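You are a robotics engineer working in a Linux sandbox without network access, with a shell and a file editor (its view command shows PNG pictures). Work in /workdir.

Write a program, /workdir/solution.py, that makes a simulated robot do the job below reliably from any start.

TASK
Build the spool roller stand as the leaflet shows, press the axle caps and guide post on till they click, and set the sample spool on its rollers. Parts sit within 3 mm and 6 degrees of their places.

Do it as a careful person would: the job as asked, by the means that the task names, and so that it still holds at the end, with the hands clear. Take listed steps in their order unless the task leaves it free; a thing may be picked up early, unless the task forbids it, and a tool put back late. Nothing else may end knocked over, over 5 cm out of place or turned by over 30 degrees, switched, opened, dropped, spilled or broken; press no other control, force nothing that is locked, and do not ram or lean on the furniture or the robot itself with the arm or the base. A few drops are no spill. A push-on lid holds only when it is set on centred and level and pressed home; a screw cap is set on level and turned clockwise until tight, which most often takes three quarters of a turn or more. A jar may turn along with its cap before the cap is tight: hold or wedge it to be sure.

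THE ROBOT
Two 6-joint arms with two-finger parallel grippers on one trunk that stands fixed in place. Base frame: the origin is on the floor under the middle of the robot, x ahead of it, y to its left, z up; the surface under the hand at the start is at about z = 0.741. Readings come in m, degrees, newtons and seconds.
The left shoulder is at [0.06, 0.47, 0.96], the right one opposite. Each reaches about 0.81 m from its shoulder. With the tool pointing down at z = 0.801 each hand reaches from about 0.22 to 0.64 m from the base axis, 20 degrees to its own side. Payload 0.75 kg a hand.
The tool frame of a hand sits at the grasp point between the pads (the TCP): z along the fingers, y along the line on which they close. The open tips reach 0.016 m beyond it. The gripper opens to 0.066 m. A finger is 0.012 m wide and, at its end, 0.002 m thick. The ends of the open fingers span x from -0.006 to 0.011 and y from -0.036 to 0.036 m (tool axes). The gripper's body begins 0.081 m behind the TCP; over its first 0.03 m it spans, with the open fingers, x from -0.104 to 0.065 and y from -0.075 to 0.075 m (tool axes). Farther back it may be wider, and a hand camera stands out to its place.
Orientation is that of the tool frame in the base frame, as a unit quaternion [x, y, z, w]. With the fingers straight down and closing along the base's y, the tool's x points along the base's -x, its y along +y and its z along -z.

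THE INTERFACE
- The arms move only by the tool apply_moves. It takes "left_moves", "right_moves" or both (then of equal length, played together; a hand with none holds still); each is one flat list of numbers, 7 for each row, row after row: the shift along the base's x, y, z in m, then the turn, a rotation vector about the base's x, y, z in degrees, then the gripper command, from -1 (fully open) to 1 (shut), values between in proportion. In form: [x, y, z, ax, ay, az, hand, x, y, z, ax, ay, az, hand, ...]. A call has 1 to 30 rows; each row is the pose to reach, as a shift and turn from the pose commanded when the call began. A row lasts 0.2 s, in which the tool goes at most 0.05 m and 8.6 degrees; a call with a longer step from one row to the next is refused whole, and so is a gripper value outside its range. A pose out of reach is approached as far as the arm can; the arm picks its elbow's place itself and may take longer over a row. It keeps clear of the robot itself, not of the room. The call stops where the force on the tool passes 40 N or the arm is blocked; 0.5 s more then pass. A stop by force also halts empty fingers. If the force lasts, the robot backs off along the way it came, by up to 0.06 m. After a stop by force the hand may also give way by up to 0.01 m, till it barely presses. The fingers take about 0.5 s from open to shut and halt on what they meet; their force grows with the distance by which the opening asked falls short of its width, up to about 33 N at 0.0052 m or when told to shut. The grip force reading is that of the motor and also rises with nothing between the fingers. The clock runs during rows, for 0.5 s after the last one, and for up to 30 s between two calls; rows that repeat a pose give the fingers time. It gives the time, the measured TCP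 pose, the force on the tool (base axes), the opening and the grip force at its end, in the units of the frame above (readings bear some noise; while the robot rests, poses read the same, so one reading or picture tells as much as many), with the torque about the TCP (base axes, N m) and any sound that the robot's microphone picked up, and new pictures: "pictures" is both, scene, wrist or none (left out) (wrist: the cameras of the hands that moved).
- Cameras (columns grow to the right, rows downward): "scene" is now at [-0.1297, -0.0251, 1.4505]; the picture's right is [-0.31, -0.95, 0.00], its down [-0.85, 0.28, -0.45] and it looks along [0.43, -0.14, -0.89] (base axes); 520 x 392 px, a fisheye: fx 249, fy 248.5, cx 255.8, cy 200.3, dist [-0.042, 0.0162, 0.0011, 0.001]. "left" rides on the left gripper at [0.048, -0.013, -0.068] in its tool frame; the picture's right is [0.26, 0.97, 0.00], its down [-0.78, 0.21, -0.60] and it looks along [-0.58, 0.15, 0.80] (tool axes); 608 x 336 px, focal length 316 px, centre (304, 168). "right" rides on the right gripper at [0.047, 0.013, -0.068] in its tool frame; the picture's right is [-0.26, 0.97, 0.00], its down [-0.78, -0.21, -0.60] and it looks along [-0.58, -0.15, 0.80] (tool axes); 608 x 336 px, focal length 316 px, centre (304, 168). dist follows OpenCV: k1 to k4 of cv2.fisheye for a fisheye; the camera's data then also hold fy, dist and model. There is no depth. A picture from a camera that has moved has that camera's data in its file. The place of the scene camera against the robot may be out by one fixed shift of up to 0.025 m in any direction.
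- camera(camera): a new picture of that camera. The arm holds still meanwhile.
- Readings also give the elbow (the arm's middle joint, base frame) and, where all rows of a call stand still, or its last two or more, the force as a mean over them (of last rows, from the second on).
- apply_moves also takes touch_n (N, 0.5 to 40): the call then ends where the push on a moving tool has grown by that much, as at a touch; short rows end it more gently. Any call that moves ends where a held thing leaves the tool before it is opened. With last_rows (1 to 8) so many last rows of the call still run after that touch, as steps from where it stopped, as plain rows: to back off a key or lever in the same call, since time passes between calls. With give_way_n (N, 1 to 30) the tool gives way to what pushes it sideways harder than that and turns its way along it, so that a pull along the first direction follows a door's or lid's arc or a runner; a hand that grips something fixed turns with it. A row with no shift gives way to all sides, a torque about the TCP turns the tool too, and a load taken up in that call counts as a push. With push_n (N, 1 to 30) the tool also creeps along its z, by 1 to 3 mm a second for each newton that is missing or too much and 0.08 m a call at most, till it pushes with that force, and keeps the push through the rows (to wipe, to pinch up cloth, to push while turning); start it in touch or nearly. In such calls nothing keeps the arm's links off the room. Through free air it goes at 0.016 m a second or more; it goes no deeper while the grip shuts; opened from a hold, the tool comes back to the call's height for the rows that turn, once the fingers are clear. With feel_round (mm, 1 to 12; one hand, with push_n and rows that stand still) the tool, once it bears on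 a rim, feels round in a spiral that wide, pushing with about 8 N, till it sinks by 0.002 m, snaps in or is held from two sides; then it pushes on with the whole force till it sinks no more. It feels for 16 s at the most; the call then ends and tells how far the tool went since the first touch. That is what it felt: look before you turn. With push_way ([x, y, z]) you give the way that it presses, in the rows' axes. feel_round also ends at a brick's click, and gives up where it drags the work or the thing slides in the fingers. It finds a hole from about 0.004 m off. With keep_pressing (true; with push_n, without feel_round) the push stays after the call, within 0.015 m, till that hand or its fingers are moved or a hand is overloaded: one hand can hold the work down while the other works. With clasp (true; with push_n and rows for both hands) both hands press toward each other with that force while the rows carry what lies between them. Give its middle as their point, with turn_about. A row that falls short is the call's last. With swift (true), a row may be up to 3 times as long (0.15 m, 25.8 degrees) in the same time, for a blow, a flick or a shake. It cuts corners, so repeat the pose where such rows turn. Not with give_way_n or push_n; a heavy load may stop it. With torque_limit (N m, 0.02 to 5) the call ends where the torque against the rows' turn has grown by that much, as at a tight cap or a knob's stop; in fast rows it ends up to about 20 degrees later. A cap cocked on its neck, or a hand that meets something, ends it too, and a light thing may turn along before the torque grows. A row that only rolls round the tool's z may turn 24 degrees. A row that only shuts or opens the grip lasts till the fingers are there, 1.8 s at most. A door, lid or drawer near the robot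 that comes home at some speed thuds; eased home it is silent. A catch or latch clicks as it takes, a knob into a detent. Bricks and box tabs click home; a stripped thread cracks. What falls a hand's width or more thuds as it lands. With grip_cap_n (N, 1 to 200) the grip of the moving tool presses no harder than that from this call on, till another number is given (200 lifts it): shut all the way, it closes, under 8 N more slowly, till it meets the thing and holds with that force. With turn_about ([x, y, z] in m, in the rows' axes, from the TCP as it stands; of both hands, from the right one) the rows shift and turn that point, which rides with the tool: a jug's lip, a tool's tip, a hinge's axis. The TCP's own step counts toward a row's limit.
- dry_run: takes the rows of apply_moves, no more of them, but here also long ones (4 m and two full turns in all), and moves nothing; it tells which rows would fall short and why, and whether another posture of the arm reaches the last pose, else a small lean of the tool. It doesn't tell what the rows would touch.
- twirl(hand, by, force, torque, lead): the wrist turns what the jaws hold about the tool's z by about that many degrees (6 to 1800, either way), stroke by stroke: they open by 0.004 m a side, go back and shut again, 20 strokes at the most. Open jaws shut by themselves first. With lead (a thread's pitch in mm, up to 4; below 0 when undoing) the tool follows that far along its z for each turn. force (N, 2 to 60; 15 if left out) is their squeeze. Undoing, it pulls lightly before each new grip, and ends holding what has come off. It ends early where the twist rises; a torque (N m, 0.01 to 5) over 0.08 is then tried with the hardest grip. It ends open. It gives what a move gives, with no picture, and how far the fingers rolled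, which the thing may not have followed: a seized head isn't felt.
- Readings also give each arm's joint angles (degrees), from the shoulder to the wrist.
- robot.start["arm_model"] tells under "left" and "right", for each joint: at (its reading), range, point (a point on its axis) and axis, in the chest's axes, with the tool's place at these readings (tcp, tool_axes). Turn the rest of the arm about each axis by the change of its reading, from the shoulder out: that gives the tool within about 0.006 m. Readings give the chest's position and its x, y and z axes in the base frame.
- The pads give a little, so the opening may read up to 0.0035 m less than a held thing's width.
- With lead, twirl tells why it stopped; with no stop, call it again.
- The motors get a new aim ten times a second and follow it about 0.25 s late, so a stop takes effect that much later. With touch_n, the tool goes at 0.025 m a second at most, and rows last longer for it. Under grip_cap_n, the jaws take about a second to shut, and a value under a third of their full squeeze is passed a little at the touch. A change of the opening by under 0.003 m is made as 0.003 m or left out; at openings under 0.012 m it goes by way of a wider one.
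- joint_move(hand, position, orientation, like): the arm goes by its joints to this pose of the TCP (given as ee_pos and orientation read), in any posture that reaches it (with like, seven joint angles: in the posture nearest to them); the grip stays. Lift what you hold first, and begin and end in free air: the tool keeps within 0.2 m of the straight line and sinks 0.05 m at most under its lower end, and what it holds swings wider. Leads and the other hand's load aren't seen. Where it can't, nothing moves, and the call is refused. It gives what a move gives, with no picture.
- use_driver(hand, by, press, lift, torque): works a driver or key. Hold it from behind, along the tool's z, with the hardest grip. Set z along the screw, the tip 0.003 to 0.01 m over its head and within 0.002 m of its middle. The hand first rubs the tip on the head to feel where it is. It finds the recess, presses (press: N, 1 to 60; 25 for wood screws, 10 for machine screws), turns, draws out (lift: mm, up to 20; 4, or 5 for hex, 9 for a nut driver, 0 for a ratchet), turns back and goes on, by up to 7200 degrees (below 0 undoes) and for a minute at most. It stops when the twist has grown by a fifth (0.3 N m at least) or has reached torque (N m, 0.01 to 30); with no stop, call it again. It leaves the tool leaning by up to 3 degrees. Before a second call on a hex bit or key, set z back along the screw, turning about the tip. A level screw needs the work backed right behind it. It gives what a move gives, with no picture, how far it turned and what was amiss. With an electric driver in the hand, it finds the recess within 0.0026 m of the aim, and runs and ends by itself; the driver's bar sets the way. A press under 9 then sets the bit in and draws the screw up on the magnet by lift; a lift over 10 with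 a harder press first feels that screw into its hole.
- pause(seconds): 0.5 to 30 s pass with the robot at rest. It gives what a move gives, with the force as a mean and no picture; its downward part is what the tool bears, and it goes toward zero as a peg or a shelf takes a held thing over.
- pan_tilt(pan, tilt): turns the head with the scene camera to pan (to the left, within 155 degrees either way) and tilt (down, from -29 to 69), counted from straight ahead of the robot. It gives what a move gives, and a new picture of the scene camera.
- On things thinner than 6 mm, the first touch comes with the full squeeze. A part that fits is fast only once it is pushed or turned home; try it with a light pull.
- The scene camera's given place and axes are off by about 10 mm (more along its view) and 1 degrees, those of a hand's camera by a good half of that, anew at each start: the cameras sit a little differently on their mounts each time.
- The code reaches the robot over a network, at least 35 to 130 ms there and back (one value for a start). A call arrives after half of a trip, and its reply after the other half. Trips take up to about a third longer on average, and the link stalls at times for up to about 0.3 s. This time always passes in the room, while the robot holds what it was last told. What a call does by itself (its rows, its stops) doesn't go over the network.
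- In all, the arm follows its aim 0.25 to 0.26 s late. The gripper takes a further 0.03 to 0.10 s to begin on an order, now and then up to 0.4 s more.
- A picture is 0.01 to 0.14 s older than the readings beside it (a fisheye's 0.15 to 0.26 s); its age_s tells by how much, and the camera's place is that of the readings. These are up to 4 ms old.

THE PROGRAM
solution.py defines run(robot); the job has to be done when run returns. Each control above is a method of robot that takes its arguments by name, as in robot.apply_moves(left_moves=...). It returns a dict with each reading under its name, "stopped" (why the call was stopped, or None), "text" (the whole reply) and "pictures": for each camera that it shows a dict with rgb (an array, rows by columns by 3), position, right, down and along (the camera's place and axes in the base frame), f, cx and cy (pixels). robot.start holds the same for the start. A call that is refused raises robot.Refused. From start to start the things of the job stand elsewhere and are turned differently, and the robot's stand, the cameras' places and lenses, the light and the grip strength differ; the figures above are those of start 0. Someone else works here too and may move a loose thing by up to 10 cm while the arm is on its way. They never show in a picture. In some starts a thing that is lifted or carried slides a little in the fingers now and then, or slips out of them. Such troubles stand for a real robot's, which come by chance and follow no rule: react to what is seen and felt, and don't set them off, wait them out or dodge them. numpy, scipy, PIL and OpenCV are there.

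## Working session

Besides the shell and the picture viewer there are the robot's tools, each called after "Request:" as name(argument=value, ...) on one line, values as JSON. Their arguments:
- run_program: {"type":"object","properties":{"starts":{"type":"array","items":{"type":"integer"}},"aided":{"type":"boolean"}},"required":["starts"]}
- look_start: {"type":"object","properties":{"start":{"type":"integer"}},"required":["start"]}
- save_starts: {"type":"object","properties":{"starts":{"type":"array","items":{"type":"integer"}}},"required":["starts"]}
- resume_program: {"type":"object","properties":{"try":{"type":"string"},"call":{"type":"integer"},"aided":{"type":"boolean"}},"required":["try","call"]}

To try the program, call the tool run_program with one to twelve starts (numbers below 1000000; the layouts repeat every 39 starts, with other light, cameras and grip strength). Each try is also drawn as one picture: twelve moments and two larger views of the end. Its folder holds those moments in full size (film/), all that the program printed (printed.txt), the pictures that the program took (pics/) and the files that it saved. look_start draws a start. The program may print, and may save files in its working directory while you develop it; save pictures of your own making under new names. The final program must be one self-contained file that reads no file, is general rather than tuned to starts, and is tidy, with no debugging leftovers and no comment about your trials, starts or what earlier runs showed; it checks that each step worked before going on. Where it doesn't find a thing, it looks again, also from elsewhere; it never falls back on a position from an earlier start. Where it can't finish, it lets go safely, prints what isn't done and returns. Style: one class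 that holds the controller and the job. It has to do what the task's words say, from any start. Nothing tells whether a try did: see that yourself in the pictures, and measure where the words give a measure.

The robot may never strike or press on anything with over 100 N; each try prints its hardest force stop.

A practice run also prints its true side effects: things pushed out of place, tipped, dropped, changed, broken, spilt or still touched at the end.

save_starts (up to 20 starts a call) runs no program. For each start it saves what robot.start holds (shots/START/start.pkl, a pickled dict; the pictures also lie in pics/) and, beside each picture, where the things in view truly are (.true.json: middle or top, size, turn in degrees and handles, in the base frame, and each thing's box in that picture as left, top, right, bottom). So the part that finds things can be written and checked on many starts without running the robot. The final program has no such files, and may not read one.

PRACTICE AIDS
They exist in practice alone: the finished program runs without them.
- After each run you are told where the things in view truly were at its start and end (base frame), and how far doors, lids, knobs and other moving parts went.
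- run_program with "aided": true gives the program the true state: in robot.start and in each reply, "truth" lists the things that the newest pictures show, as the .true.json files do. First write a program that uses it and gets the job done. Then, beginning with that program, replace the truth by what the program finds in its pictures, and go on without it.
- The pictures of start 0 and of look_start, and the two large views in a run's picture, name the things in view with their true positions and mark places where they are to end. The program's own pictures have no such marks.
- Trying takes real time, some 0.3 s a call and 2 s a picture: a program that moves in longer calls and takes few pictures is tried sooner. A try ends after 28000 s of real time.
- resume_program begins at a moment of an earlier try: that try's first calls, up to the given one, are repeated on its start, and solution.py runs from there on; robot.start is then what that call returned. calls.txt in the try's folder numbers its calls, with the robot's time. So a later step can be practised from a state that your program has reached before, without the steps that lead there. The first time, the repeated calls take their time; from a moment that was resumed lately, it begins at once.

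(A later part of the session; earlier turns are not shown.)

```bash
cd /workdir; python3 tools/ev.py 104_start239 1206 1300 2>&1 | cut -c1-140; python3 tools/ev.py 104_start244 577 680 2>&1 | cut -c1-140;  python3 tools/ev.py 104_start236 612 680 2>&1 | cut -c1-140; python3 tools/ev.py 104_start246 1021 1080 2>&1 | cut -c1-140
```

```text
1206 f277 tie base .71/378 d [-1.1 -.3 .2 .1 .1 0] err[2 -3.4 2.1] 
1206 f278 lies axle .81/98 d [-.2 -.3 .9 -1.6 19.8 -.1] err[3.5 -3.6 1.7] tilt 90 
1206 seat 6 [.2 -.3 .6] .6 
1206 > mount 7 
1206 > seize axle axle 
1210 f279 seiz axle rack .88/320 d [2 .5 -.4 .1 .1 -.1] err[5.5 -1.8 -.3] 
1210 f280 seiz axle .74/159 d [-.2 -1.4 .1 0 0 -.5] err[5.1 -3 -.4] tilt 90 
1210 > close_on right axle 
1218 > release right 
1223 trouble: 7 the fingers missed the axle 
1223 > free_hands 
1227 f281 conf base .85/510 d [-.4 .5 0 .1 .1 .2] err[2.7 -2.6 1.9] 
1227 > mount 7 
1227 > seize axle axle 
1231 f282 seiz axle rack .79/318 d [-1.1 .2 .4 -.1 0 0] err[4.4 -1.6 .1] 
1231 f283 seiz axle .53/156 d [-1 -2.6 0 0 0 5.2] err[6.1 10.6 -3] tilt 82 
1231 > close_on right axle 
1243 > release right 
1247 trouble: 7 the fingers missed the axle 
1247 > free_hands 
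1251 f284 conf base .76/504 d [.2 -.4 -.1 0 .1 0] err[2.9 -3 1.9] 
1251 > mount 7 
1251 > seize axle axle 
1255 f285 seiz axle rack .82/319 d [.1 .2 -.2 -.1 0 -.1] err[3.5 -1.4 -.1] 
1255 f286 seiz axle .67/158 d [-.1 -6.6 0 0 0 -1.7] err[7 -.7 -4.2] tilt 81 
1255 > close_on right axle 
1262 > release right 
1266 trouble: 7 the fingers missed the axle 
1266 > free_hands 
1270 f287 conf base .84/512 d [-.3 .4 .1 0 0 .1] err[2.6 -2.6 2] 
1270 > mount 7 
1270 > seize axle axle 
1274 f288 seiz axle rack .78/315 d [1.9 .4 .2 0 .1 .1] err[5.3 -1 .1] 
1274 f289 seiz axle .64/158 d [-.6 -3.6 0 0 0 3.9] err[8.4 0 -3] tilt 81 
1274 > close_on right axle 
1287 > release right 
1290 trouble: 7 the fingers missed the axle 
1290 > free_hands 
1294 f290 conf base .81/506 d [.3 .1 0 0 0 0] err[2.9 -2.5 1.9] 
1294 > mount 7 
1294 > seize axle axle 
1298 f291 seiz axle rack .77/307 d [-.8 -.1 -.3 -.1 .1 0] err[4.6 -1.1 -.3] 
1298 f292 seiz axle .65/159 d [.7 -5.5 0 0 0 5.9] err[7.3 .4 -3.2] tilt 82 
1298 > close_on right axle 
577 f240 conf base .88/487 d [.5 .1 .5 0 0 -.1] err[-.1 2.3 .9] 
577 > seize axle axle 
583 f241 seiz axle rack .82/449 d [1.6 -.3 -.4 -.1 .1 .2] err[1.9 .1 -.8] 
583 f242 seiz axle .85/165 d [.5 -.1 0 0 0 -1] err[2.5 -.6 -.4] tilt 90 
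583 > close_on right axle 
592 > release right 
597 trouble: 6 the fingers missed the axle 
597 > free_hands 
602 f243 conf base .88/486 d [.1 .1 .2 0 0 0] err[0 2.4 1.1] 
602 > mount 6 
602 > seize axle axle 
608 f244 seiz axle rack .76/441 d [2.6 .1 -.5 .2 -.2 -.2] err[3.5 .2 -1.2] 
608 f245 seiz axle .60/164 d [1.1 -.1 0 0 0 -2.3] err[6.1 22.7 -2.1] tilt 83 
608 > close_on right axle 
626 > release right 
631 trouble: 6 the fingers missed the axle 
631 > free_hands 
635 f246 conf base .88/485 d [.1 .3 .1 0 0 0] err[.1 2.7 1.1] 
635 > mount 6 
635 > seize axle axle 
641 f247 seiz axle rack .81/372 d [-2.6 1.9 -.9 -.2 0 0] err[-.1 1 -2.1] 
641 f248 seiz axle .62/131 d [-5.6 -.5 0 0 0 9.4] err[-3.1 25.1 -3] tilt 83 
644 f249 seiz axle rack .74/457 d [3.9 -.2 0 0 -.2 -.6] err[3.8 .8 -2.1] 
644 f250 seiz axle .60/157 d [1.1 .1 0 0 0 -1.5] err[1.7 26 -3.2] tilt 83 
644 > close_on right axle 
668 > release right 
672 trouble: 6 the fingers missed the axle 
672 > free_hands 
677 f251 conf base .88/481 d [-.2 -.1 .1 0 0 -.1] err[-.1 2.6 1.2] 
677 > mount 6 
677 > seize axle axle 
612 f303 tie base .87/518 d [-.5 -.1 .1 -.1 -.3 .2] err[.3 -1.2 .4] 
612 f304 lies roller .91/196 d [.1 -.1 -.3 -.4 -.5 .5] err[1.6 -1.5 .4] tilt 90 
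612 seat 5 [0 .3 .1] .3 
612 > mount 6 
612 > seize axle axle 
617 f305 seiz axle rack .71/360 d [.4 1.8 -1.2 .2 -.4 .3] err[.1 -1.4 -1.4] 
617 f306 seiz axle .69/149 d [.7 -1.3 0 0 0 -1.2] err[1.1 -2.9 -2.2] tilt 90 
617 > close_on right axle 
632 width 13.2 grasp err [-.3 .5 -.8 0 -.4 .1] 
634 TEXT stopped (right hand): the held thing left the tool; the commanded pose is now the measured one 
636 trouble: 6 stopped (right hand): the held thing left the tool; the commanded pose is now the measured one 
636 > free_hands 
636 > release right 
644 f307 conf base .82/486 d [0 -.3 -.1 -.1 -.1 .2] err[.8 -1.5 .2] 
644 > mount 6 
644 > refind axle 
651 f308 lies axle rack .72/390 d [-1.3 2.2 -.4 -.2 -.1 0] err[-3.2 -.2 -1.7] 
655 f309 tie axle rack .78/588 d [4.6 -1.1 .4 .1 0 -.3] err[1.4 -1.3 -1.3] 
655 f310 lies axle .80/316 d [.2 -15.1 2.4 3.5 14.5 8.3] err[-3.7 -2.4 -2.3] tilt 83 
655 > seize axle axle 
659 f311 seiz axle rack .83/371 d [3.6 -.5 -.1 0 -.1 -.1] err[.4 -.7 -1.8] 
659 f312 seiz axle .78/164 d [.5 .5 0 0 0 -.7] err[.3 -2.3 -2.5] tilt 83 
659 > close_on right axle 
680 width 12.8 grasp err [-2.4 1.5 -1.6 -.1 -.2 -.8] 
1021 f224 conf base .88/514 d [.1 .2 -.1 -.1 -.1 -.2] err[1.1 1.5 .1] 
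1021 > seize axle axle 
1027 f225 seiz axle rack .80/294 d [.9 -.3 -.8 .1 .3 -.1] err[3 1.8 -2.6] 
1027 f226 seiz axle .81/153 d [.2 -.4 0 0 0 -.9] err[3.3 .7 -2.2] tilt 90 
1027 > close_on right axle 
1034 width 13 grasp err [.3 -.6 .3 -.1 -.3 .3] 
1035 TEXT stopped (right hand): the held thing left the tool; the commanded pose is now the measured one 
1037 trouble: 7 stopped (right hand): the held thing left the tool; the commanded pose is now the measured one 
1037 > free_hands 
1037 > release right 
1045 f227 conf base .77/519 d [-.1 .3 0 0 0 0] err[1 1.8 .1] 
1045 > mount 7 
1045 > refind axle 
1052 f228 lies axle rack .86/357 d [-1.3 .4 -.2 -.4 -.2 -.1] err[.7 2.2 -2.7] 
1056 f229 tie axle rack .85/384 d [1.3 -.9 .8 .1 0 -.2] err[2 1.3 -2] 
1056 f230 lies axle .83/321 d [-1.3 -7.1 2 2.6 -2.5 2.9] err[1.5 .7 -2.5] tilt 86 
1056 > seize axle axle 
1060 f231 seiz axle rack .78/283 d [1.1 .1 .1 .1 .1 .2] err[1.8 2.3 -2.6] 
1060 f232 seiz axle .78/153 d [.1 0 -.1 0 0 -.5] err[2.7 .6 -2.4] tilt 86 
1060 > close_on right axle 
1069 width 12.9 grasp err [.6 -.6 .1 0 -.3 0] 
1072 > line_up right axle 
```

```bash
cd /workdir; cat > tools/axg.py <<'E'
exec(open('/workdir/tools/replay.py').read())
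import re
for run in sys.argv[1:]:
    L=load(run); lines=open(f'/workdir/runs/{run}/ev.txt').read().split('\n'); seen=set()
    for i,l in enumerate(lines):
        m=re.search(r'> mount (\d+)',l)
        if m: step=int(m[1])
        if re.search(r'> close_on \w+ axle$',l.strip()) and step not in seen:
            seen.add(step); n=int(l.split()[0]); f=int(re.search(r'fit (\d+)',lines[i-1])[1]); F=L['fits'][f]; T=F['pose']; n2=int(lines[i+1].split()[0])
            T=frame(T[:3,3],Z,np.cross(Z,T[:3,0]))
            D=[d for d in L['drv'] if n<d[0]<=n2]; P=[inv(T)@forward(d[1],d[5]) for d in D]
            tips=np.array([apply(p,FINGERTIPS)/MM for p in P]); w=L['calls'][n2-1][2][D[0][1]+'_grip_width']
            lean=np.degrees(np.arctan2(P[-1][1,2],-P[-1][2,2])); e=re.search(r'err\[(.*?)\]',lines[i-1])[1].split()[2]
            roll=np.degrees(np.arctan2(*(inv(T)@F['pose'])[1:3,2]))
            bad='MISS' if 'release' in lines[i+1] else 'SLIP' if any('left the tool' in x for x in lines[i+1:i+5]) else ''
            print(run[4:],step,D[0][1][0],'lean',round(lean),'roll',round(roll),'tip',tips[-1].round(1),'minz',tips[:,2].min().round(1),'w',round(w/MM,1),'ez',e,'n',len(D),'fz',D[-1][10][2],bad)
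E
python3 tools/axg.py 104_start{234,235,236,237,239,240,244,245,246,248} 103_start{29,9,66,69,70,76,47,52,61,43,75} 2>&1 | cut -c1-130
```

```text
start234 6 r lean 10 roll 0 tip [49.  -1.1  4.1] minz 4.0 w 12.9 ez -0.8 n 8 fz 0.8 
start234 7 r lean 10 roll 0 tip [48.7 -0.3  4.6] minz 4.6 w 12.7 ez -0.4 n 5 fz 2.3 
start235 6 r lean 31 roll -60 tip [43.8  2.   9.6] minz 9.6 w 13.3 ez -5.4 n 19 fz 23.1 SLIP
start236 6 r lean 11 roll 0 tip [49.3 -0.2  5.5] minz 5.5 w 13.2 ez -2.2 n 13 fz 7.1 SLIP
start236 7 r lean 11 roll 0 tip [49.1 -0.9  4.8] minz 4.8 w 13.0 ez -1.3 n 10 fz 0.4 
start237 6 r lean 10 roll 0 tip [48.1  0.5  6.3] minz 6.3 w 13.3 ez -2. n 17 fz 13.7 
start237 7 r lean 20 roll 0 tip [47.8 -0.8  5.7] minz 5.7 w 13.5 ez -2.1 n 19 fz 13.6 
start239 6 r lean 21 roll 0 tip [49.2 -1.7  4.6] minz 4.6 w 13.1 ez -0.4 n 6 fz 3.5 
start239 7 r lean 30 roll -60 tip [49.6 -2.4  4.4] minz 3.7 w 0.0 ez -0.4 n 6 fz 0.7 MISS
start240 6 r lean 30 roll -60 tip [49.7 -1.8  3.8] minz 3.4 w 13.0 ez -0.7 n 8 fz 3.1 
start240 7 r lean 20 roll 0 tip [48.3 -1.7  4.1] minz 2.4 w 13.0 ez -0.9 n 8 fz 1.1 
start244 6 r lean 30 roll -60 tip [49.3 -2.4  4.5] minz 4.5 w 0.0 ez -0.4 n 6 fz 3.7 MISS
start245 6 r lean 10 roll 0 tip [49.1 -0.8  4.2] minz 4.2 w 12.8 ez -0.3 n 5 fz 2.3 
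start245 7 r lean 20 roll 0 tip [48.8 -1.7  4.7] minz 3.4 w 13.0 ez -0.8 n 10 fz -3.8 
start246 6 r lean 10 roll 0 tip [49.1 -0.8  4.6] minz 3.7 w 12.9 ez -1.6 n 7 fz 3.9 
start246 7 r lean 20 roll 0 tip [49.4 -2.1  3.9] minz 3.9 w 13.0 ez -2.2 n 5 fz 4.0 SLIP
start248 6 r lean 21 roll 0 tip [48.7 -1.9  4.1] minz 4.1 w 13.2 ez -1.7 n 6 fz -0.2 SLIP
start248 7 r lean 20 roll 0 tip [49.4 -1.9  4.7] minz 4.7 w 13.2 ez -2. n 7 fz 2.4 SLIP
start29 6 r lean 21 roll 0 tip [49.6 -1.3  4.7] minz 4.7 w 12.9 ez -1.1 n 6 fz 3.1 
start29 7 r lean 20 roll 0 tip [49.1 -2.   3.6] minz 3.6 w 12.9 ez -1.1 n 5 fz 2.8 SLIP
start9 6 r lean 11 roll 0 tip [49.   0.7  6.5] minz 6.5 w 13.4 ez -2.8 n 17 fz 15.7 
start9 7 r lean 20 roll -1 tip [48.8 -0.1  6.2] minz 6.2 w 13.3 ez -2.3 n 18 fz 12.7 
start66 6 r lean 21 roll 0 tip [49.4 -1.5  4.8] minz 3.9 w 12.6 ez 0.6 n 6 fz -3.9 
start66 7 r lean 21 roll 0 tip [48.8 -1.8  4.3] minz 3.8 w 12.9 ez 1.2 n 7 fz -3.1 
start69 6 r lean 10 roll 0 tip [48.6 -0.2  5. ] minz 4.0 w 12.9 ez -2.2 n 8 fz 2.5 
start69 7 r lean 20 roll 0 tip [49.5 -1.   4.5] minz 4.2 w 12.9 ez -2.5 n 7 fz 0.2 
start70 6 r lean 10 roll 0 tip [48.8 -1.2  4.4] minz 4.4 w 12.9 ez -0.8 n 6 fz 1.9 
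start70 7 r lean 20 roll 0 tip [49.3 -2.   4.2] minz 4.2 w 12.9 ez -1. n 7 fz 2.3 
start76 6 r lean -20 roll 0 tip [49.   1.9  4.1] minz 3.7 w 12.9 ez -0.3 n 7 fz -0.5 
start76 7 r lean 11 roll 0 tip [48.4 -0.8  4.9] minz 4.3 w 12.9 ez 0.2 n 9 fz 1.7 
start47 6 r lean 10 roll 0 tip [48.8 -0.9  3.9] minz 3.7 w 13.2 ez 0.2 n 11 fz 3.0 SLIP
start47 7 r lean 21 roll 0 tip [49.2 -1.9  4.5] minz 4.4 w 13.0 ez 0.7 n 8 fz -1.8 
start52 6 r lean 10 roll 0 tip [49.5 -1.3  4.1] minz 4.1 w 13.1 ez -0.5 n 5 fz 1.8 
start52 7 r lean 20 roll 0 tip [49.8 -1.5  4.1] minz 3.7 w 0.0 ez -1.4 n 8 fz -0.2 MISS
start61 6 r lean 10 roll 0 tip [48.9 -1.   4.4] minz 4.4 w 12.8 ez -0. n 7 fz 1.0 
start61 7 r lean 11 roll 0 tip [48.8 -0.4  4.4] minz 4.4 w 12.8 ez 0.6 n 6 fz 3.5 
start43 6 r lean 20 roll 0 tip [48.8 -2.1  4.1] minz 4.1 w 13.0 ez -1.6 n 8 fz -0.6 
start43 7 r lean 30 roll -60 tip [49.1 -2.   3.9] minz 3.7 w 0.0 ez -2.2 n 9 fz -0.1 MISS
start75 6 r lean 10 roll 0 tip [49.7 -1.3  5.1] minz 5.1 w 13.2 ez 0.2 n 11 fz 6.0 
start75 7 r lean 21 roll 0 tip [49.6 -1.2  4.7] minz 4.7 w 13.9 ez 0.2 n 8 fz 4.4 SLIP
```

```bash
cd /workdir; cat > tools/axg.py <<'E'
exec(open('/workdir/tools/replay.py').read())
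import re
for run in sys.argv[1:]:
    L=load(run); lines=open(f'/workdir/runs/{run}/ev.txt').read().split('\n'); seen={}
    for i,l in enumerate(lines):
        m=re.search(r'> mount (\d+)',l)
        if m: step=int(m[1])
        if re.search(r'> close_on \w+ axle$',l.strip()) and seen.get(step,0)<1 and 'rack' in lines[i-2]:
            seen[step]=seen.get(step,0)+1; n=int(l.split()[0]); f=int(re.search(r'fit (\d+)',lines[i-1])[1]); F=L['fits'][f]; T=F['pose']; n2=int(lines[i+1].split()[0])
            D=[d for d in L['drv'] if n<d[0]<=n2]; P=[inv(T)@forward(d[1],d[5]) for d in D]
            rad=lambda p: -(apply(p,FINGERTIPS)*[0,1,1])@p[:3,2]/MM
            w=L['calls'][n2-1][2][D[0][1]+'_grip_width']; e=re.search(r'err\[(.*?)\]',lines[i-1])[1].split()[2]
            lean=np.degrees(np.arccos(-(T@P[-1])[2,2]))
            bad='MISS' if 'release' in lines[i+1] else 'SLIP' if any('left the tool' in x for x in lines[i+1:i+5]) else ''
            b,t,V,_=restore(L,f-1); g=b.match(t,V,L['fits'][f-1]['pose'],certainty((5,5,5,2,2,2)),(5,3,2,2)); U=g.pose@inv(L['fits'][f-1]['pose'])@T
            s=f'free {g.support:.2f} rad {rad(inv(U)@T@P[-1]):.1f} '
            if not bad:
                k=next((re.search(r'fit (\d+) insp axle (\S+)',x) for x in lines[i:i+14] if 'insp axle' in x),None)
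                if k:
                    G=L['fits'][int(k[1])]; p=inv(G['pose'])@G['hands'][D[0][1]][0]; s+=f'insp rad {rad(p):.1f} pitch {np.degrees(p[0,2]):.1f}'
            print(run[9:],step,'lean',round(lean),'z-table',round((T[2,3]-F['table'])/MM,1),'ez',e,'rad',round(rad(P[-1]),1),'w',round(w/MM,1),'fz',round(D[-1][10][2]),s,bad)
E
python3 tools/axg.py 104_start{234,235,236,237,239,240,244,245,246,248} 103_start{29,9,66,69,70,76,47,52,61,43,75} 2>&1 | cut -c1-130
```

```text
234 6 lean 10 z-table 16.9 ez -0.8 rad 4.6 w 12.9 fz 1 free 0.73 rad 6.0 insp rad 3.9 pitch 4.0 
234 7 lean 10 z-table 17.3 ez -0.4 rad 4.7 w 12.7 fz 2 free 0.91 rad 4.5 insp rad 4.2 pitch -0.6 
235 6 lean 31 z-table 15.3 ez -5.4 rad 7.5 w 13.3 fz 23 free 0.84 rad 9.0  SLIP
236 6 lean 11 z-table 15.5 ez -2.2 rad 5.5 w 13.2 fz 7 free 0.85 rad 8.9  SLIP
236 7 lean 11 z-table 16.4 ez -1.3 rad 4.9 w 13.0 fz 0 free 0.72 rad 4.4 insp rad 9.0 pitch 3.7 
237 6 lean 10 z-table 15.7 ez -2. rad 6.4 w 13.3 fz 14 free 0.81 rad 7.3 insp rad 6.5 pitch -1.0 
237 7 lean 20 z-table 15.7 ez -2.1 rad 5.9 w 13.5 fz 14 free 0.87 rad 5.7 insp rad 7.3 pitch 6.6 
239 6 lean 21 z-table 15.4 ez -0.4 rad 5.0 w 13.1 fz 4 free 0.83 rad 5.7 insp rad 7.7 pitch 3.7 
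239 7 lean 30 z-table 15.4 ez -0.4 rad 5.1 w 0.0 fz 1 free 0.87 rad 5.3  MISS
240 6 lean 30 z-table 17.9 ez -0.7 rad 4.2 w 13.0 fz 3 free 0.89 rad 4.5 insp rad 6.0 pitch 1.8 
240 7 lean 20 z-table 17.7 ez -0.9 rad 4.6 w 13.0 fz 1 free 0.78 rad 4.7 insp rad 6.2 pitch 0.9 
244 6 lean 30 z-table 16.8 ez -0.4 rad 5.2 w 0.0 fz 4 free 0.81 rad 5.1  MISS
245 6 lean 10 z-table 17.2 ez -0.3 rad 4.5 w 12.8 fz 2 free 0.80 rad 6.5 insp rad 3.3 pitch 5.1 
245 7 lean 20 z-table 16.8 ez -0.8 rad 5.1 w 13.0 fz -4 free 0.92 rad 5.0 insp rad 4.7 pitch 2.5 
246 6 lean 10 z-table 15.7 ez -1.6 rad 4.8 w 12.9 fz 4 free 0.77 rad 5.5 insp rad 4.0 pitch 2.4 
246 7 lean 20 z-table 15.1 ez -2.2 rad 4.7 w 13.0 fz 4 free 0.82 rad 5.7  SLIP
248 6 lean 21 z-table 16.9 ez -1.7 rad 4.5 w 13.2 fz 0 free 0.77 rad 5.6  SLIP
248 7 lean 20 z-table 16.6 ez -2. rad 5.0 w 13.2 fz 2 free 0.88 rad 5.1  SLIP
29 6 lean 21 z-table 17.3 ez -1.1 rad 4.9 w 12.9 fz 3 free 0.88 rad 5.7 insp rad 5.5 pitch 3.6 
29 7 lean 20 z-table 17.4 ez -1.1 rad 4.3 w 12.9 fz 3 free 0.87 rad 5.0  SLIP
9 6 lean 11 z-table 17.0 ez -2.8 rad 6.2 w 13.4 fz 16 free 0.87 rad 7.8 insp rad 7.3 pitch 1.8 
9 7 lean 20 z-table 17.5 ez -2.3 rad 5.8 w 13.3 fz 13 free 0.86 rad 5.7 insp rad 9.4 pitch 3.8 
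66 6 lean 21 z-table 17.5 ez 0.6 rad 4.9 w 12.6 fz -4 free 0.74 rad 4.2 insp rad 6.1 pitch 3.2 
66 7 lean 21 z-table 18.2 ez 1.2 rad 4.6 w 12.9 fz -3 free 0.72 rad 5.5 insp rad 5.7 pitch 3.5 
69 6 lean 10 z-table 16.4 ez -2.2 rad 4.8 w 12.9 fz 2 free 0.87 rad 6.3 insp rad 4.6 pitch 0.2 
69 7 lean 20 z-table 16.1 ez -2.5 rad 4.4 w 12.9 fz 0 free 0.90 rad 5.8 insp rad 5.1 pitch 4.2 
70 6 lean 10 z-table 16.4 ez -0.8 rad 4.6 w 12.9 fz 2 free 0.87 rad 5.5 insp rad 2.6 pitch -0.8 
70 7 lean 20 z-table 16.2 ez -1. rad 4.7 w 12.9 fz 2 free 0.89 rad 5.8 insp rad 2.6 pitch 0.1 
76 6 lean 20 z-table 16.8 ez -0.3 rad 4.5 w 12.9 fz 0 free 0.70 rad 3.7 insp rad 3.3 pitch -0.4 
76 7 lean 11 z-table 17.3 ez 0.2 rad 5.0 w 12.9 fz 2 free 0.90 rad 4.6 insp rad 4.7 pitch -0.0 
47 6 lean 10 z-table 17.4 ez 0.2 rad 4.3 w 13.2 fz 3 free 0.78 rad 5.5  SLIP
47 7 lean 21 z-table 17.9 ez 0.7 rad 4.8 w 13.0 fz -2 free 0.89 rad 4.5 insp rad 5.1 pitch -0.4 
52 6 lean 10 z-table 16.6 ez -0.5 rad 4.6 w 13.1 fz 2 free 0.83 rad 6.3 insp rad 4.9 pitch 3.4 
52 7 lean 20 z-table 15.7 ez -1.4 rad 4.8 w 0.0 fz 0 free 0.78 rad 5.2  MISS
61 6 lean 10 z-table 17.5 ez -0. rad 4.7 w 12.8 fz 1 free 0.85 rad 6.1 insp rad 4.0 pitch 5.0 
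61 7 lean 11 z-table 18.1 ez 0.6 rad 4.6 w 12.8 fz 4 free 0.86 rad 4.6 insp rad 5.0 pitch 2.1 
43 6 lean 20 z-table 16.3 ez -1.6 rad 4.9 w 13.0 fz -1 free 0.84 rad 6.7 insp rad 4.8 pitch 1.8 
43 7 lean 30 z-table 15.7 ez -2.2 rad 4.7 w 0.0 fz 0 free 0.84 rad 5.4  MISS
75 6 lean 10 z-table 15.3 ez 0.2 rad 5.2 w 13.2 fz 6 free 0.75 rad 8.0 insp rad 8.0 pitch 1.9 
75 7 lean 21 z-table 15.4 ez 0.2 rad 4.8 w 13.9 fz 4 free 0.81 rad 5.3  SLIP
```

```bash
cd /workdir; python3 tools/ev.py 104_start249 0 420 'cal|slide|stage|seiz|width|trouble|conf|move_to' 2>&1 | cut -c1-170 | head -50; echo; python3 tools/ev.py 104_start241 0 560 'cal |slide|stage|> mount|trouble|conf|move_to' 2>&1 | cut -c1-150 | head -40; python3 tools/ev.py 104_start235 0 560 'cal |axle rack' 2>&1 | cut -c1-170 | head
```

```text
21 > calibrate_arms .29 .19 6 
163 cal .7275701677058111 [.73 -1.83 1.16 -1.66 -2.17 3.03] [-.38 .32 -.28 -.4 -2.07 .86] err[14.3 -3.6 -3.4] 
206 > stage_base 
206 > move_to_spot axle cap 
206 > seize axle cap axle cap 
212 f210 seiz axle cap .98/98 d [-9.1 .7 0 .1 -.1 .3] err[5.7 -2.4 -4.1] tilt 90 
215 f211 seiz axle cap .97/95 d [0 -.7 -.1 .1 -.1 -.1] err[5.7 -3.1 -4.2] tilt 90 
247 width 19 grasp err [1.9 3.8 -8.6 -.7 -.1 -.2] 
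282 f213 conf axle cap .98/92 d [-4.9 2.1 -.3 0 0 0] err[6.1 -1.9 -4.2] tilt 90 
282 > move_to_spot guide post 
282 > seize guide post guide post 
288 f214 seiz guide post .99/83 d [-1 .8 .1 0 -.1 .6] err[11.9 -2.7 -2.8] 
299 width 11.6 grasp err [1.4 0 .3 -.4 .2 .1] 
320 f216 conf guide post .68/92 d [-9 3.4 -.1 0 -.1 -2.5] err[7 -.6 -3.1] 
320 > slide_base 
320 > seize base base base base base base base base base base 
326 f217 seiz base .96/158 d [-1.4 -1.6 -.6 -.3 0 -.3] err[12.9 -5.2 -4.1] 
343 width 32.5 grasp err [.5 0 .9 .2 .2 0] 
366 f218 conf base .99/268 d [.5 .4 -.3 .1 -.1 .6] err[13.7 -2.5 -4] 
366 > calibrate_arms .2 .08 4 

68 cal .7484597292385993 [.96 -.38 -.01 -2.5 -.14 -2.72] [.66 .13 -.2 -2.33 -.18 -2.45] err[3.7 -1.2 1.5] 
120 > stage_base 
120 > slide_base 
153 f111 conf base .99/281 d [1.8 1 -.2 0 .1 -.4] err[3 -2.1 2.1] 
191 cal .7481665131090552 [.92 -.35 .07 -2.5 -.16 -2.72] [.63 .42 -.52 -2.3 .03 -2.49] err[3 -1.6 1.2] 
191 > mount 0 
242 > mount 0 
254 > mount 1 
298 > mount 1 
309 > mount 2 
357 > mount 2 
372 > mount 3 
428 > mount 3 
437 > mount 4 
486 > mount 4 
497 > mount 5 
542 > mount 5 
551 > mount 6 
551 > stage_base 
551 trouble: 6 the axle cannot be gripped 
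554 f204 conf base .90/496 d [.5 -.8 -.2 .2 .2 -.2] err[2.5 -1.8 1.1] 
554 > mount 6 
554 > stage_base 
554 trouble: 6 the axle cannot be gripped 
556 f205 conf base .90/497 d [.2 .4 0 .1 .1 .1] err[2.7 -1.4 1.1] 
556 > mount 6 
556 > stage_base 
556 trouble: 6 the axle cannot be gripped 
558 f206 conf base .89/499 d [-.1 -.4 -.1 0 .1 .1] err[2.6 -1.8 .9] 
558 > mount 6 
558 > stage_base 
558 trouble: 6 the axle cannot be gripped 
560 f207 conf base .91/497 d [0 .1 -.2 0 0 0] err[2.5 -1.7 .8] 
560 > mount 6 
560 > stage_base 
560 trouble: 6 the axle cannot be gripped 
71 cal .738753256081539 [.65 .08 .35 .16 .63 -1.79] [-.18 -.93 .69 -.4 .73 -3.15] err[1.3 4 -2.2] 
71 > find axle rack 
81 sfit 52 sightings axle rack .62/570 d [4.1 -1.3 -.4 .4 0 1.6] err[-1.8 4.7 -2.7] 
81 sfit 53 sightings axle rack .27/453 d [2.7 1 0 .2 -.1 1.2] err[101.3 -11.3 -2.3] 
84 f54 find axle rack .65/605 d [.8 -5.1 -1.2 0 .1 .4] err[-1 -.3 -3.9] 
84 sfit 55 sightings axle rack .28/453 d [3.8 5.6 -.1 0 0 1.6] err[101.4 -15.8 -2.3] 
84 sfit 56 sightings axle rack .59/605 d [3.1 1.8 -.7 .1 0 2] err[-1.2 -.8 -2.9] 
185 cal .7382366688502267 [.61 .2 .3 .15 .62 -1.8] [-.16 -.81 .58 -.36 .85 -3.12] err[-.2 3.6 -2.8] 
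548 f208 seiz axle rack .84/464 d [2.8 .9 -1.6 -.1 .1 .1] err[1.7 .6 -6] 
```

```bash
cd /workdir; grep -E "sight_base|cal |find_base" runs/104_start249/ev.txt | head -42 | cut -c1-5,17-140 | sed 's/sight_base base//; s/  */ /g'; cat tools/dev.py | head -30; cat tools/ofit.py
```

```text
 21 3 0.00/0 d [0. 0. 0. 0. 0. 0.] err[-468. 50. -731.] yaw 0/174.0 tilt 0
 24 7 0.99/262 d [ 8.2 -11.4 13. -0.3 -1.4 -0.1] err[ 11.6 13.3 -22.6] yaw 176/174.0 tilt 0
 28 11 0.49/256 d [-3.9 -0.7 11.2 1. 0.1 -0.6] err[ -0.5 24. -24.4] yaw 176/174.0 tilt 0
 31 15 0.44/270 d [13. -1.1 10. 3.8 -1.7 0.4] err[ 16.4 23.6 -25.6] yaw 177/174.0 tilt 0
 34 19 0.22/282 d [-7.9 -7.4 23.1 -3.2 1.6 1.2] err[ -4.5 17.3 -12.5] yaw 177/174.0 tilt 0
 38 23 0.41/246 d [-13.3 1.4 9.8 0.8 2. -1.7] err[ -9.9 26.1 -25.8] yaw 175/174.0 tilt 0
 41 27 0.37/241 d [ -8. -11.4 3.2 3. -2.3 -2.2] err[ -4.6 13.3 -32.4] yaw 174/174.0 tilt 0
 46 31 0.59/256 d [ 4.6 -12.9 -10.2 -7. -1.9 -1. ] err[ 8. 11.8 -45.7] yaw 175/174.0 tilt 0
 50 35 0.34/234 d [ -1.6 -16.2 26.7 -5.7 -0.3 -1.3] err[ 1.8 8.6 -8.9] yaw 175/174.0 tilt 0
 54 39 0.44/263 d [ 17. -17.6 -14.3 -3. 1. -1.1] err[ 20.4 7.1 -49.9] yaw 175/174.0 tilt 0
 58 43 0.42/271 d [13.6 1.9 -1.9 -4.5 6.9 -2.6] err[ 17. 26.6 -37.5] yaw 173/174.0 tilt 0
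 61 47 0.44/204 d [17.8 -1.9 3.6 0.5 6.2 1.1] err[ 21.2 22.8 -32. ] yaw 178/174.0 tilt 0
 65 51 0.99/260 d [ -6.7 -22.2 33.9 -2.8 -0.8 -0. ] err[-3.3 2.6 -1.7] yaw 176/174.0 tilt 0
 70 55 0.99/158 d [ 0. 0.1 0.1 0.1 -0.1 -0. ] err[ 3.4 24.9 -35.5] yaw 176/174.0 tilt 0
 73 59 0.99/262 d [ 8. -11.4 12.6 -0.4 -1.3 -0.1] err[ 11.5 13.4 -22.9] yaw 176/174.0 tilt 0
 77 63 0.49/256 d [-3.7 -1. 12.1 0.4 -0.3 -0.2] err[ -0.3 23.8 -23.3] yaw 176/174.0 tilt 0
 80 67 0.47/273 d [11.8 -1.3 14.9 1.6 0.2 0.3] err[ 15.3 23.5 -20.6] yaw 177/174.0 tilt 0
 83 71 0.23/280 d [-6.4 -7.6 21.6 -3.6 -2.9 1. ] err[ -3. 17.3 -13.8] yaw 177/174.0 tilt 0
 87 75 0.44/244 d [-13.5 0.4 9.8 1.6 1.7 -1.6] err[-10.1 25.3 -25.6] yaw 175/174.0 tilt 0
 90 79 0.52/276 d [ -9.3 -12.2 11.9 -2.4 1.1 -2.5] err[ -5.9 12.7 -23.5] yaw 174/174.0 tilt 0
 95 83 0.49/282 d [-3.6 -7. 27.7 -3.4 -0.8 -0.2] err[-0.1 17.9 -7.7] yaw 176/174.0 tilt 0
 99 87 0.32/234 d [ -1.2 -16.4 26.3 -5.7 -0.2 -1.3] err[ 2.2 8.5 -9.1] yaw 175/174.0 tilt 0
 103 91 0.40/260 d [ 13.8 -12.8 -4.4 2.5 2.9 1. ] err[ 17.2 12. -39.9] yaw 177/174.0 tilt 0
 107 95 0.40/271 d [15. 3. -4.5 -4.8 5.8 -2.7] err[ 18.4 27.9 -40. ] yaw 173/174.0 tilt 0
 110 99 0.42/203 d [19.6 -3.9 2.5 -0.5 5.5 0.5] err[ 23. 21. -32.9] yaw 177/174.0 tilt 0
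 114 103 0.99/261 d [ -7.3 -22.7 33.8 -2.9 -0.5 0.1] err[-3.8 2.2 -1.6] yaw 176/174.0 tilt 0
 119 107 0.99/155 d [ 0.6 -0.3 -0.6 -0.3 0. -0. ] err[ 4. 24.6 -36. ] yaw 176/174.0 tilt 0
 122 111 0.99/263 d [ 7.4 -11.5 13.5 -0.1 -1.2 -0. ] err[ 11.4 13. -22.6] yaw 176/174.0 tilt 0
 126 115 0.53/256 d [-4.7 -1.3 11.8 0.7 0.3 -0.6] err[ -0.7 23.2 -24.3] yaw 176/174.0 tilt 0
 129 119 0.52/277 d [11.4 -1.4 17.2 -2.7 -0.7 -0.4] err[ 15.4 23.2 -18.8] yaw 176/174.0 tilt 0
 132 123 0.25/280 d [-8.7 -7.6 25.8 -0.3 -1.7 1. ] err[ -4.7 17. -10.3] yaw 177/174.0 tilt 0
 136 127 0.45/244 d [-14.3 0.5 10.2 2.1 2.1 -1.6] err[-10.2 25.1 -25.9] yaw 175/174.0 tilt 0
 139 131 0.44/270 d [ -9.6 -11.2 7.3 4.3 0.7 -1.9] err[ -5.6 13.3 -28.8] yaw 175/174.0 tilt 0
 144 135 0.58/253 d [ 5.2 -9.9 -14.3 -8.9 -2.1 -1.3] err[ 9.2 14.6 -50.4] yaw 175/174.0 tilt 0
 148 139 0.31/234 d [ -2.2 -15.2 26.9 -4.8 -0.4 -1.3] err[ 1.9 9.3 -9.2] yaw 175/174.0 tilt 0
 152 143 0.49/265 d [ 14.4 -18.3 4.2 4.4 -8.4 0.7] err[ 18.5 6.2 -31.9] yaw 177/174.0 tilt 0
 156 147 0.42/270 d [15.3 3.2 -5.1 -4.8 5.2 -2.6] err[ 19.4 27.8 -41.2] yaw 173/174.0 tilt 0
 159 151 0.48/192 d [ 34.9 -1.4 -23.8 -1.6 2.2 -0.3] err[ 38.9 23.1 -59.9] yaw 176/174.0 tilt 0
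 163 155 0.99/261 d [ -7.2 -21.9 34.8 -2.5 -0.5 0.1] err[-3.1 2.6 -1.3] yaw 176/174.0 tilt 0
 163 0.7275701677058111 [ 0.73 -1.83 1.16 -1.66 -2.17 3.03] [-0.38 0.32 -0.28 -0.4 -2.07 0.86] err[14.3 -3.6 -3.4] yaw 174/1
 371 222 0.89/250 d [-4.9 1.2 -2.1 0.2 -1.3 0.3] err[ 8.8 -1.3 -6.1] yaw -119/-120.0 tilt 0
 375 226 0.95/244 d [-3.3 -3.1 -1.4 0.3 -0.6 0.3] err[10.4 -5.7 -5.4] yaw -119/-120.0 tilt 0
import glob,pickle,json,sys,time
import os; os.environ['OPENBLAS_NUM_THREADS']='1'
_src=''.join(open(f).read() for f in sorted(glob.glob('/workdir/src/[0-9]*.py'))); open('/tmp/all.py','w').write(_src); exec(compile(_src,'/tmp/all.py','exec'))
if os.path.exists('/workdir/v/a.png'): os.remove('/workdir/v/a.png')
np.set_printoptions(precision=2,suppress=True,linewidth=200)
U=np.repeat([MM,DEG],3)
def campose(p):
    T=np.eye(4); T[:3,:3]=Rotation.from_matrix(np.array([p['right'],p['down'],p['along']]).T).as_matrix(); T[:3,3]=p['position']; return T
def pview(p,cam=None): return make_view(p['rgb'],campose(p) if cam is None else cam,p['f'],(p['cx']-.5,p['cy']-.5))
def draw(view,items,sc=2,size=None,rot=True):
    im=cv2.resize((np.clip(view.rgb[...,::-1]*.85,0,1)**.75*255).astype(np.uint8),None,fx=sc,fy=sc,interpolation=cv2.INTER_CUBIC); c=None
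    for shape,T in items:
        e=visible_edges(view,shape,T,[b for b in items if b[1] is not T]); uv=project(view,apply(T,e.points))[0]
        if c is None and len(uv): c=(uv.max(0)+uv.min(0))/2
        for q,o,p in zip(uv,e.outer,e.paint): cv2.circle(im,tuple(np.round(((q+.5)*sc-.5)*8).astype(int)),6,(0,255,255) if p=='unseen' else (0,255,0) if o else (255,255,0),-1,cv2.LINE_AA,3)
    if size:
        if c is None: c=view.centre
        im=cv2.getRectSubPix(im,(size[0],size[1]),tuple(np.round(c*sc)+.5))
    return np.ascontiguousarray(im[::-1,::-1]) if rot else im
def mont(ims,cols,f='/workdir/v/a.png'):
    H=max(i.shape[0] for i in ims);W=max(i.shape[1] for i in ims)
    ims=[cv2.copyMakeBorder(i,0,H-i.shape[0],0,W-i.shape[1],0) for i in ims]
    while len(ims)%cols: ims.append(ims[0]*0)
    cv2.imwrite(f,np.vstack([np.hstack(ims[i:i+cols]) for i in range(0,len(ims),cols)]))
def point_shift(S,S2,P):
    """displacement of edge points P of S when its corners move to those of S2"""
    A=[];B=[];o=0
    for V in S.solids:
        n=len(V)//2; r=np.arange(n); a=(r+1)%n; A+=[r+o,r+o,r+n+o]; B+=[r+n+o,a+o,a+n+o]; o+=2*n
    A=np.concatenate(A);B=np.concatenate(B); a=S.corners[A]; d=S.corners[B]-a
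exec(open('/workdir/solution.py').read()); exec(open('/workdir/tools/st.py').read())
def load(run):
    d=sorted(glob.glob(f'/workdir/runs/{run}*'),key=len)[0]; L=pickle.load(open(d+'/log.pkl','rb')); L['run']=run; return L
def at_call(L,i,side):
    b=state(L['run'],next(iter(L['states']))); f=[f for f in L['fits'] if f['views'][0][0]<=i][-1]
    for t,(n,T,on,lost) in zip(b.things,f['things']): t.pose,t.on,t.lost=T,None if on is None else b.things[on],lost
    b.shift(b.things[f['n']],f['pose']); r=L['calls'][i][2]
    for a in b.arms.values(): a.load=None
    b.read([c[2] for c in L['calls'][:i] if c[0]!='camera' and not isinstance(c[2],str)][-1]); b.robot=Record(camera=lambda **k:r)
    return b,b.look(b.arms[side]),f
```

```bash
cd /workdir; cat src/20_arm.py
```

```text
# ---------------------------------------------------------------- the arms

SHOULDER = {'left': np.array([0.06, 0.47, 0.96]), 'right': np.array([0.06, -0.47, 0.96])}
LINKS = np.array([[0, 0, 0], [0, 0, 0], [0.05955, 0, 0.3], [0, 0, 0.3], [0, 0, 0], [0, 0, 0]])
AXES = np.array([Z, Y, Y, Z, Y, Z])
TOOL_LENGTH = 0.19974
JOINT_SIGNS = {'left': np.array([-1, 1, 1, -1, 1, -1]), 'right': np.ones(6)}
JOINT_LOW = np.radians([-120, -80, 30, -130, 14, -168])
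JOINT_HIGH = np.radians([120, 66, 165, 130, 122, 168])
STIFFNESS = np.array([1.25, 4.7, 3.8, 1.2, 1.85, 0.25]) / DEG


def chain(side, q):
    """The frames of the six joints and of the tool."""
    frames, T = [], pose(SHOULDER[side])
    for link, axis, angle in zip(LINKS, AXES, q):
        T = T @ pose(link, axis * angle)
        frames.append(T)
    return np.array(frames + [T @ pose(Z * TOOL_LENGTH)])


def forward(side, q):
    return chain(side, q)[6]


def jacobian(side, q, point):
    """The shift and turn that each joint gives to a point that rides with the tool."""
    frames = chain(side, q)[:6]
    axes = np.einsum('jab,jb->ja', frames[:, :3, :3], AXES)
    return np.hstack([np.cross(axes, point - frames[:, :3, 3]), axes]).T


def sag(side, q):
    """How far the arm's own weight bends each joint."""
    frames = chain(side, q)
    limbs = [unit(frames[2, :3, 3] - frames[1, :3, 3]), frames[2, :3, 2], frames[6, :3, 2]]
    moments = [[0, 5.6, 0, 0, 0, 0], [0, 2.1, 2.1, 0, 0, 0], [0, 0.5, 0.5, 0.5, 0.5, 0]]
    return (np.cross(limbs, -Z) @ jacobian(side, q, 0)[3:] * moments).sum(0) / STIFFNESS


def wrench(force, offset=(0, 0, 0)):
    """A force that acts at an offset from the fingertips, with its moment about them."""
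    return np.r_[force, np.cross(offset, force)]


def lead(side, q, push):
    """How far the motors must lead the joints to bear the arm and to exert a wrench."""
    return jacobian(side, q, apply(forward(side, q), FINGERTIPS)).T @ push / STIFFNESS - sag(side, q)


def strength(side, point, way):
    """The most newtons with which the soft waist joint lets an arm push at a point."""
    return 7 * DEG * STIFFNESS[0] / max(abs(np.cross(point - SHOULDER[side], way)[2]), 0.28)


def friction(side, q):
    """How far each joint trails its motor when it slides."""
    return np.radians([0.28, 0.27, 0.2, 0.08, 0.08, 0.24]) + abs(sag(side, q)) * [0, 0.38, 0.38, 0, 0, 0]


def inverse(side, T):
    """Joint angles, elbow up and wrist unflipped, for a tool pose or an array of them."""
    wrist = T[..., :3, 3] - TOOL_LENGTH * T[..., :3, 2] - SHOULDER[side]
    upper, lower, span = norm(LINKS[2]), norm(LINKS[3]), norm(wrist, axis=-1)
    crook = np.arctan2(LINKS[2, 0], LINKS[2, 2])
    waist = np.arctan2(wrist[..., 1], wrist[..., 0])
    shoulder = np.arccos(wrist[..., 2] / span) - crook - np.arccos(
        np.clip((span ** 2 + upper ** 2 - lower ** 2) / (2 * span * upper), -1, 1))
    elbow = crook + np.arccos(np.clip((span ** 2 - upper ** 2 - lower ** 2) / (2 * upper * lower), -1, 1))
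    pitch = shoulder + elbow
    forearm = np.stack([np.cos(waist) * np.sin(pitch), np.sin(waist) * np.sin(pitch), np.cos(pitch)], -1)
    hinge = np.stack([-np.sin(waist), np.cos(waist), 0 * waist], -1)
    R = np.stack([np.cross(hinge, forearm), hinge, forearm], -2) @ T[..., :3, :3]
    return np.stack([waist, shoulder, elbow, np.arctan2(R[..., 1, 2], R[..., 0, 2]),
                     np.arccos(np.clip(R[..., 2, 2], -1, 1)), np.arctan2(R[..., 2, 1], -R[..., 2, 0])], -1)


def strain(side, T):
    """How awkward tool poses are: stretched, leaning or near a joint's end. Infinite out of reach."""
    q = inverse(side, T)
    leeway = np.minimum(q - JOINT_LOW, JOINT_HIGH - q).min(-1)
    cramps = [(70 * DEG - q[..., 2]) / (28 * DEG), 1.5 - q[..., 4] / (20 * DEG), 1.5 - leeway / (8 * DEG)]
    cost = (np.maximum(cramps, 0) ** 2).sum(0) + 0.05 * (q[..., 3] ** 2 + q[..., 5] ** 2) + 2 * (1 + T[..., 2, 2])
    return np.where(leeway > 0, cost, np.inf)


def row_count(side, a, b):
    """How many rows of a moderate length lead from one set of joint angles to another."""
    tools = [forward(side, q) for q in np.linspace(a, b, 7)]
    steps = np.array([gap(T, U) for T, U in zip(tools, tools[1:])]).reshape(6, 2, 3)
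    return 6 * (norm(steps, axis=2) / [40 * MM, 7.5 * DEG]).max()


def read_joints(side, reply):
    """The joint readings, sharpened by the finer reading of the tool's pose."""
    q = np.radians(np.delete(reply[side + '_joint angles'], 2)) * JOINT_SIGNS[side]
    tool = pose(reply[side + '_ee_pos'], Rotation.from_quat(reply[side + '_orientation']).as_rotvec())
    weight = np.repeat([1 / (0.07 * MM), 1 / (0.05 * DEG)], 3)
    rows = np.vstack([jacobian(side, q, tool[:3, 3]) * weight[:, None], np.eye(6) / (0.035 * DEG)])
    misfit = np.r_[gap(forward(side, q), tool) * weight, np.zeros(6)]
    return q + np.linalg.lstsq(rows, misfit, rcond=None)[0]
```

```bash
cd /workdir; cat > tools/camc.py <<'E'
exec(open('/workdir/tools/replay.py').read())
f0=fit
for run in sys.argv[1:]:
    L=load(run); b=Builder(Replay(L)); out=[]
    cams=[i for i,c in enumerate(L['calls'][:30]) if c[0]=='camera'][:6]
    for k,arm in enumerate(b.arms.values()):
        it=iter(cams[3*k:3*k+3]); m0=arm.mount
        def sf(a,o):
            i=next(it); b.read(L['calls'][i-1][2]); b.robot.i=i
        b.set_fingers=sf; R=[]
        def fit(*a,**k): R.append(f0(*a,**k)); return R[-1]
        b.calibrate_camera(arm); out.append(f"{max(r.support for r in R):.2f}/{len(R)} {(twist(m0@inv(arm.mount))/U).round(1)}")
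    print(run,*out)
E
python3 tools/camc.py 104_start{249,235,234,236,237,239,240,241,244,245,246,248} 103_start{9,75,52,43} | sed 's/  */ /g'
```

```text
104_start249 0.45/1 [ 8.1 -5.3 -8.1 0.9 0.2 1. ] 0.68/1 [-1.5 -0.9 6.4 0.1 -0.1 -0. ]
104_start235 0.87/1 [-0.1 -1.1 -5.4 -0.3 -0.3 0.3] 0.35/1 [-1.4 5.6 -3.4 -0.4 0.1 1. ]
104_start234 0.89/1 [-2.2 -1.6 10.3 0. 0.6 -0. ] 0.83/1 [ 1. 4.9 -2.9 0.1 -0.5 0.2]
104_start236 0.71/1 [ 4.1 7.3 -2.7 -0.4 0.8 0.4] 0.68/1 [-0.1 -1.2 5.8 -0.2 0.1 -0.4]
104_start237 0.72/1 [-1.9 6.6 12.2 -0.3 0.1 -0.1] 0.45/1 [-2.6 2.7 -2.4 0.1 -0.1 -0.3]
104_start239 0.91/1 [ 1.4 4.4 1.5 0.2 0.2 -0.2] 0.90/1 [-4.6 -3.4 7. 0.4 -0. 0.3]
104_start240 0.80/1 [ 9.8 -3. -1.9 -0.1 0. 0.4] 0.84/1 [ 1.3 -2.4 -9.4 0.7 0.1 -0.1]
104_start241 0.93/1 [-1.5 0. 3.8 -0.5 0.2 0.3] 0.78/1 [-10.5 -2.7 1. 0.7 0.3 -0.3]
104_start244 0.93/1 [ 0.3 0.9 -2.6 -0.8 0.5 0.1] 0.62/1 [-6. -1.6 5. 0.2 0.2 0.4]
104_start245 0.88/1 [ 4.6 -5.3 -6.8 -0.1 -0.3 0.1] 0.64/1 [ 0.9 3.1 -12.9 -0.6 -0.8 -0.1]
104_start246 0.96/1 [ 1.2 -7.8 -1.2 -0.4 -0.2 0.4] 0.90/1 [-0.1 -5.3 4.5 0.3 0.3 -0.3]
104_start248 0.93/1 [ 6.9 -0.6 -12.7 -0.5 0.4 0.5] 0.84/1 [-7.1 2.1 4.2 -0.1 0.1 0.4]
103_start9 0.89/1 [ -1.1 3.7 -15.2 0.1 -0.2 -0.6] 0.75/1 [-8.7 -3.1 8.2 -1.2 -0.2 0.2]
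103_start75 0.96/1 [-1.5 -5.1 -5.1 -0.1 0.1 0.1] 0.67/1 [ 5.6 -1.8 -2.8 -0.3 -0. -0.1]
103_start52 0.93/1 [-8.5 -2.8 11.4 -0.5 -0. 0.3] 0.94/1 [-0. -4.1 0.5 -0.5 -0.1 -0.4]
103_start43 0.82/1 [ 4.2 2.7 -9.4 -0.6 0. -0. ] 0.85/1 [ 0.7 1. 5.3 -0.2 0.6 -0.1]
```

```bash
cd /workdir; cat > tools/camx.py <<'E'
# extracts the finger pictures of all runs into /tmp/cam.pkl
exec(open('/workdir/tools/replay.py').read())
out={}; seen=set()
for d in sorted(glob.glob('/workdir/runs/*_start*/log.pkl'),key=os.path.getmtime)[::-1]:
    run=d.split('/')[-2]; st=run.split('start')[1]
    if st in seen or not run[0].isdigit() or int(run.split('_')[0])<85: continue
    try: L=load(run)
    except Exception as e: continue
    cams=[i for i,c in enumerate(L['calls'][:30]) if c[0]=='camera'][:6]
    if L['start']['time']>0 or len(cams)<6: continue
    seen.add(st); b=Builder(Replay(L))
    for k,arm in enumerate(b.arms.values()):
        V=[]
        for i in cams[3*k:3*k+3]:
            p=L['calls'][i][2]['pictures'][arm.side]; V.append((p['rgb'],p['f'],p['cx'],p['cy'],L['calls'][i-1][2][arm.side+'_grip_width']))
        out[st+arm.side[0]]=(arm.mount,V)
pickle.dump(out,open('/tmp/cam.pkl','wb')); print(len(out))
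E
time python3 tools/camx.py; cat > tools/camv.py <<'E'
exec(open('/workdir/tools/dev.py').read())
C=pickle.load(open('/tmp/cam.pkl','rb'))
def sights_of(k):
    m,V=C[k]; S=[]
    for rgb,f,cx,cy,w in V: S.append((make_view(rgb,m,f,(cx-.5,cy-.5)),[(finger_shape(round(w/MM,1)),np.eye(4))],[]))
    return S
def old(S): return fit(S,np.eye(4),certainty((5,5,5,.6,.6,.6)),(50,40,30,20,12,8,4,2,2))
def pic(s,T,sc=.85):
    v,g,_=s; im=cv2.resize((np.clip(v.rgb[...,::-1]*.85,0,1)**.75*255).astype(np.uint8),None,fx=sc,fy=sc)
    e=visible_edges(v,g[0][0],T,[]); uv=project(v,apply(T,e.points))[0]; f,w=find_edges(v,e,T,2); ok=(w>0)&(norm(f-uv,axis=1)<1)
    for q,o,a,z in zip(uv,e.outer,ok,e.size):
        if o and z: cv2.circle(im,tuple(np.round(((q+.5)*sc-.5)*8).astype(int)),8,(0,255,0) if a else (0,0,255),-1,cv2.LINE_AA,3)
    return np.ascontiguousarray(im[::-1,::-1])
E
python3 - <<'E'
exec(open('/workdir/tools/camv.py').read())
ims=[]
for k in '249l','235r','237r','244r':
    S=sights_of(k); T=old(S).pose; ims+=[pic(s,T,.8) for s in S]
mont(ims,3)
E
```

```text
80
real	0m12.169s
user	0m8.869s
sys	0m1.344s
```

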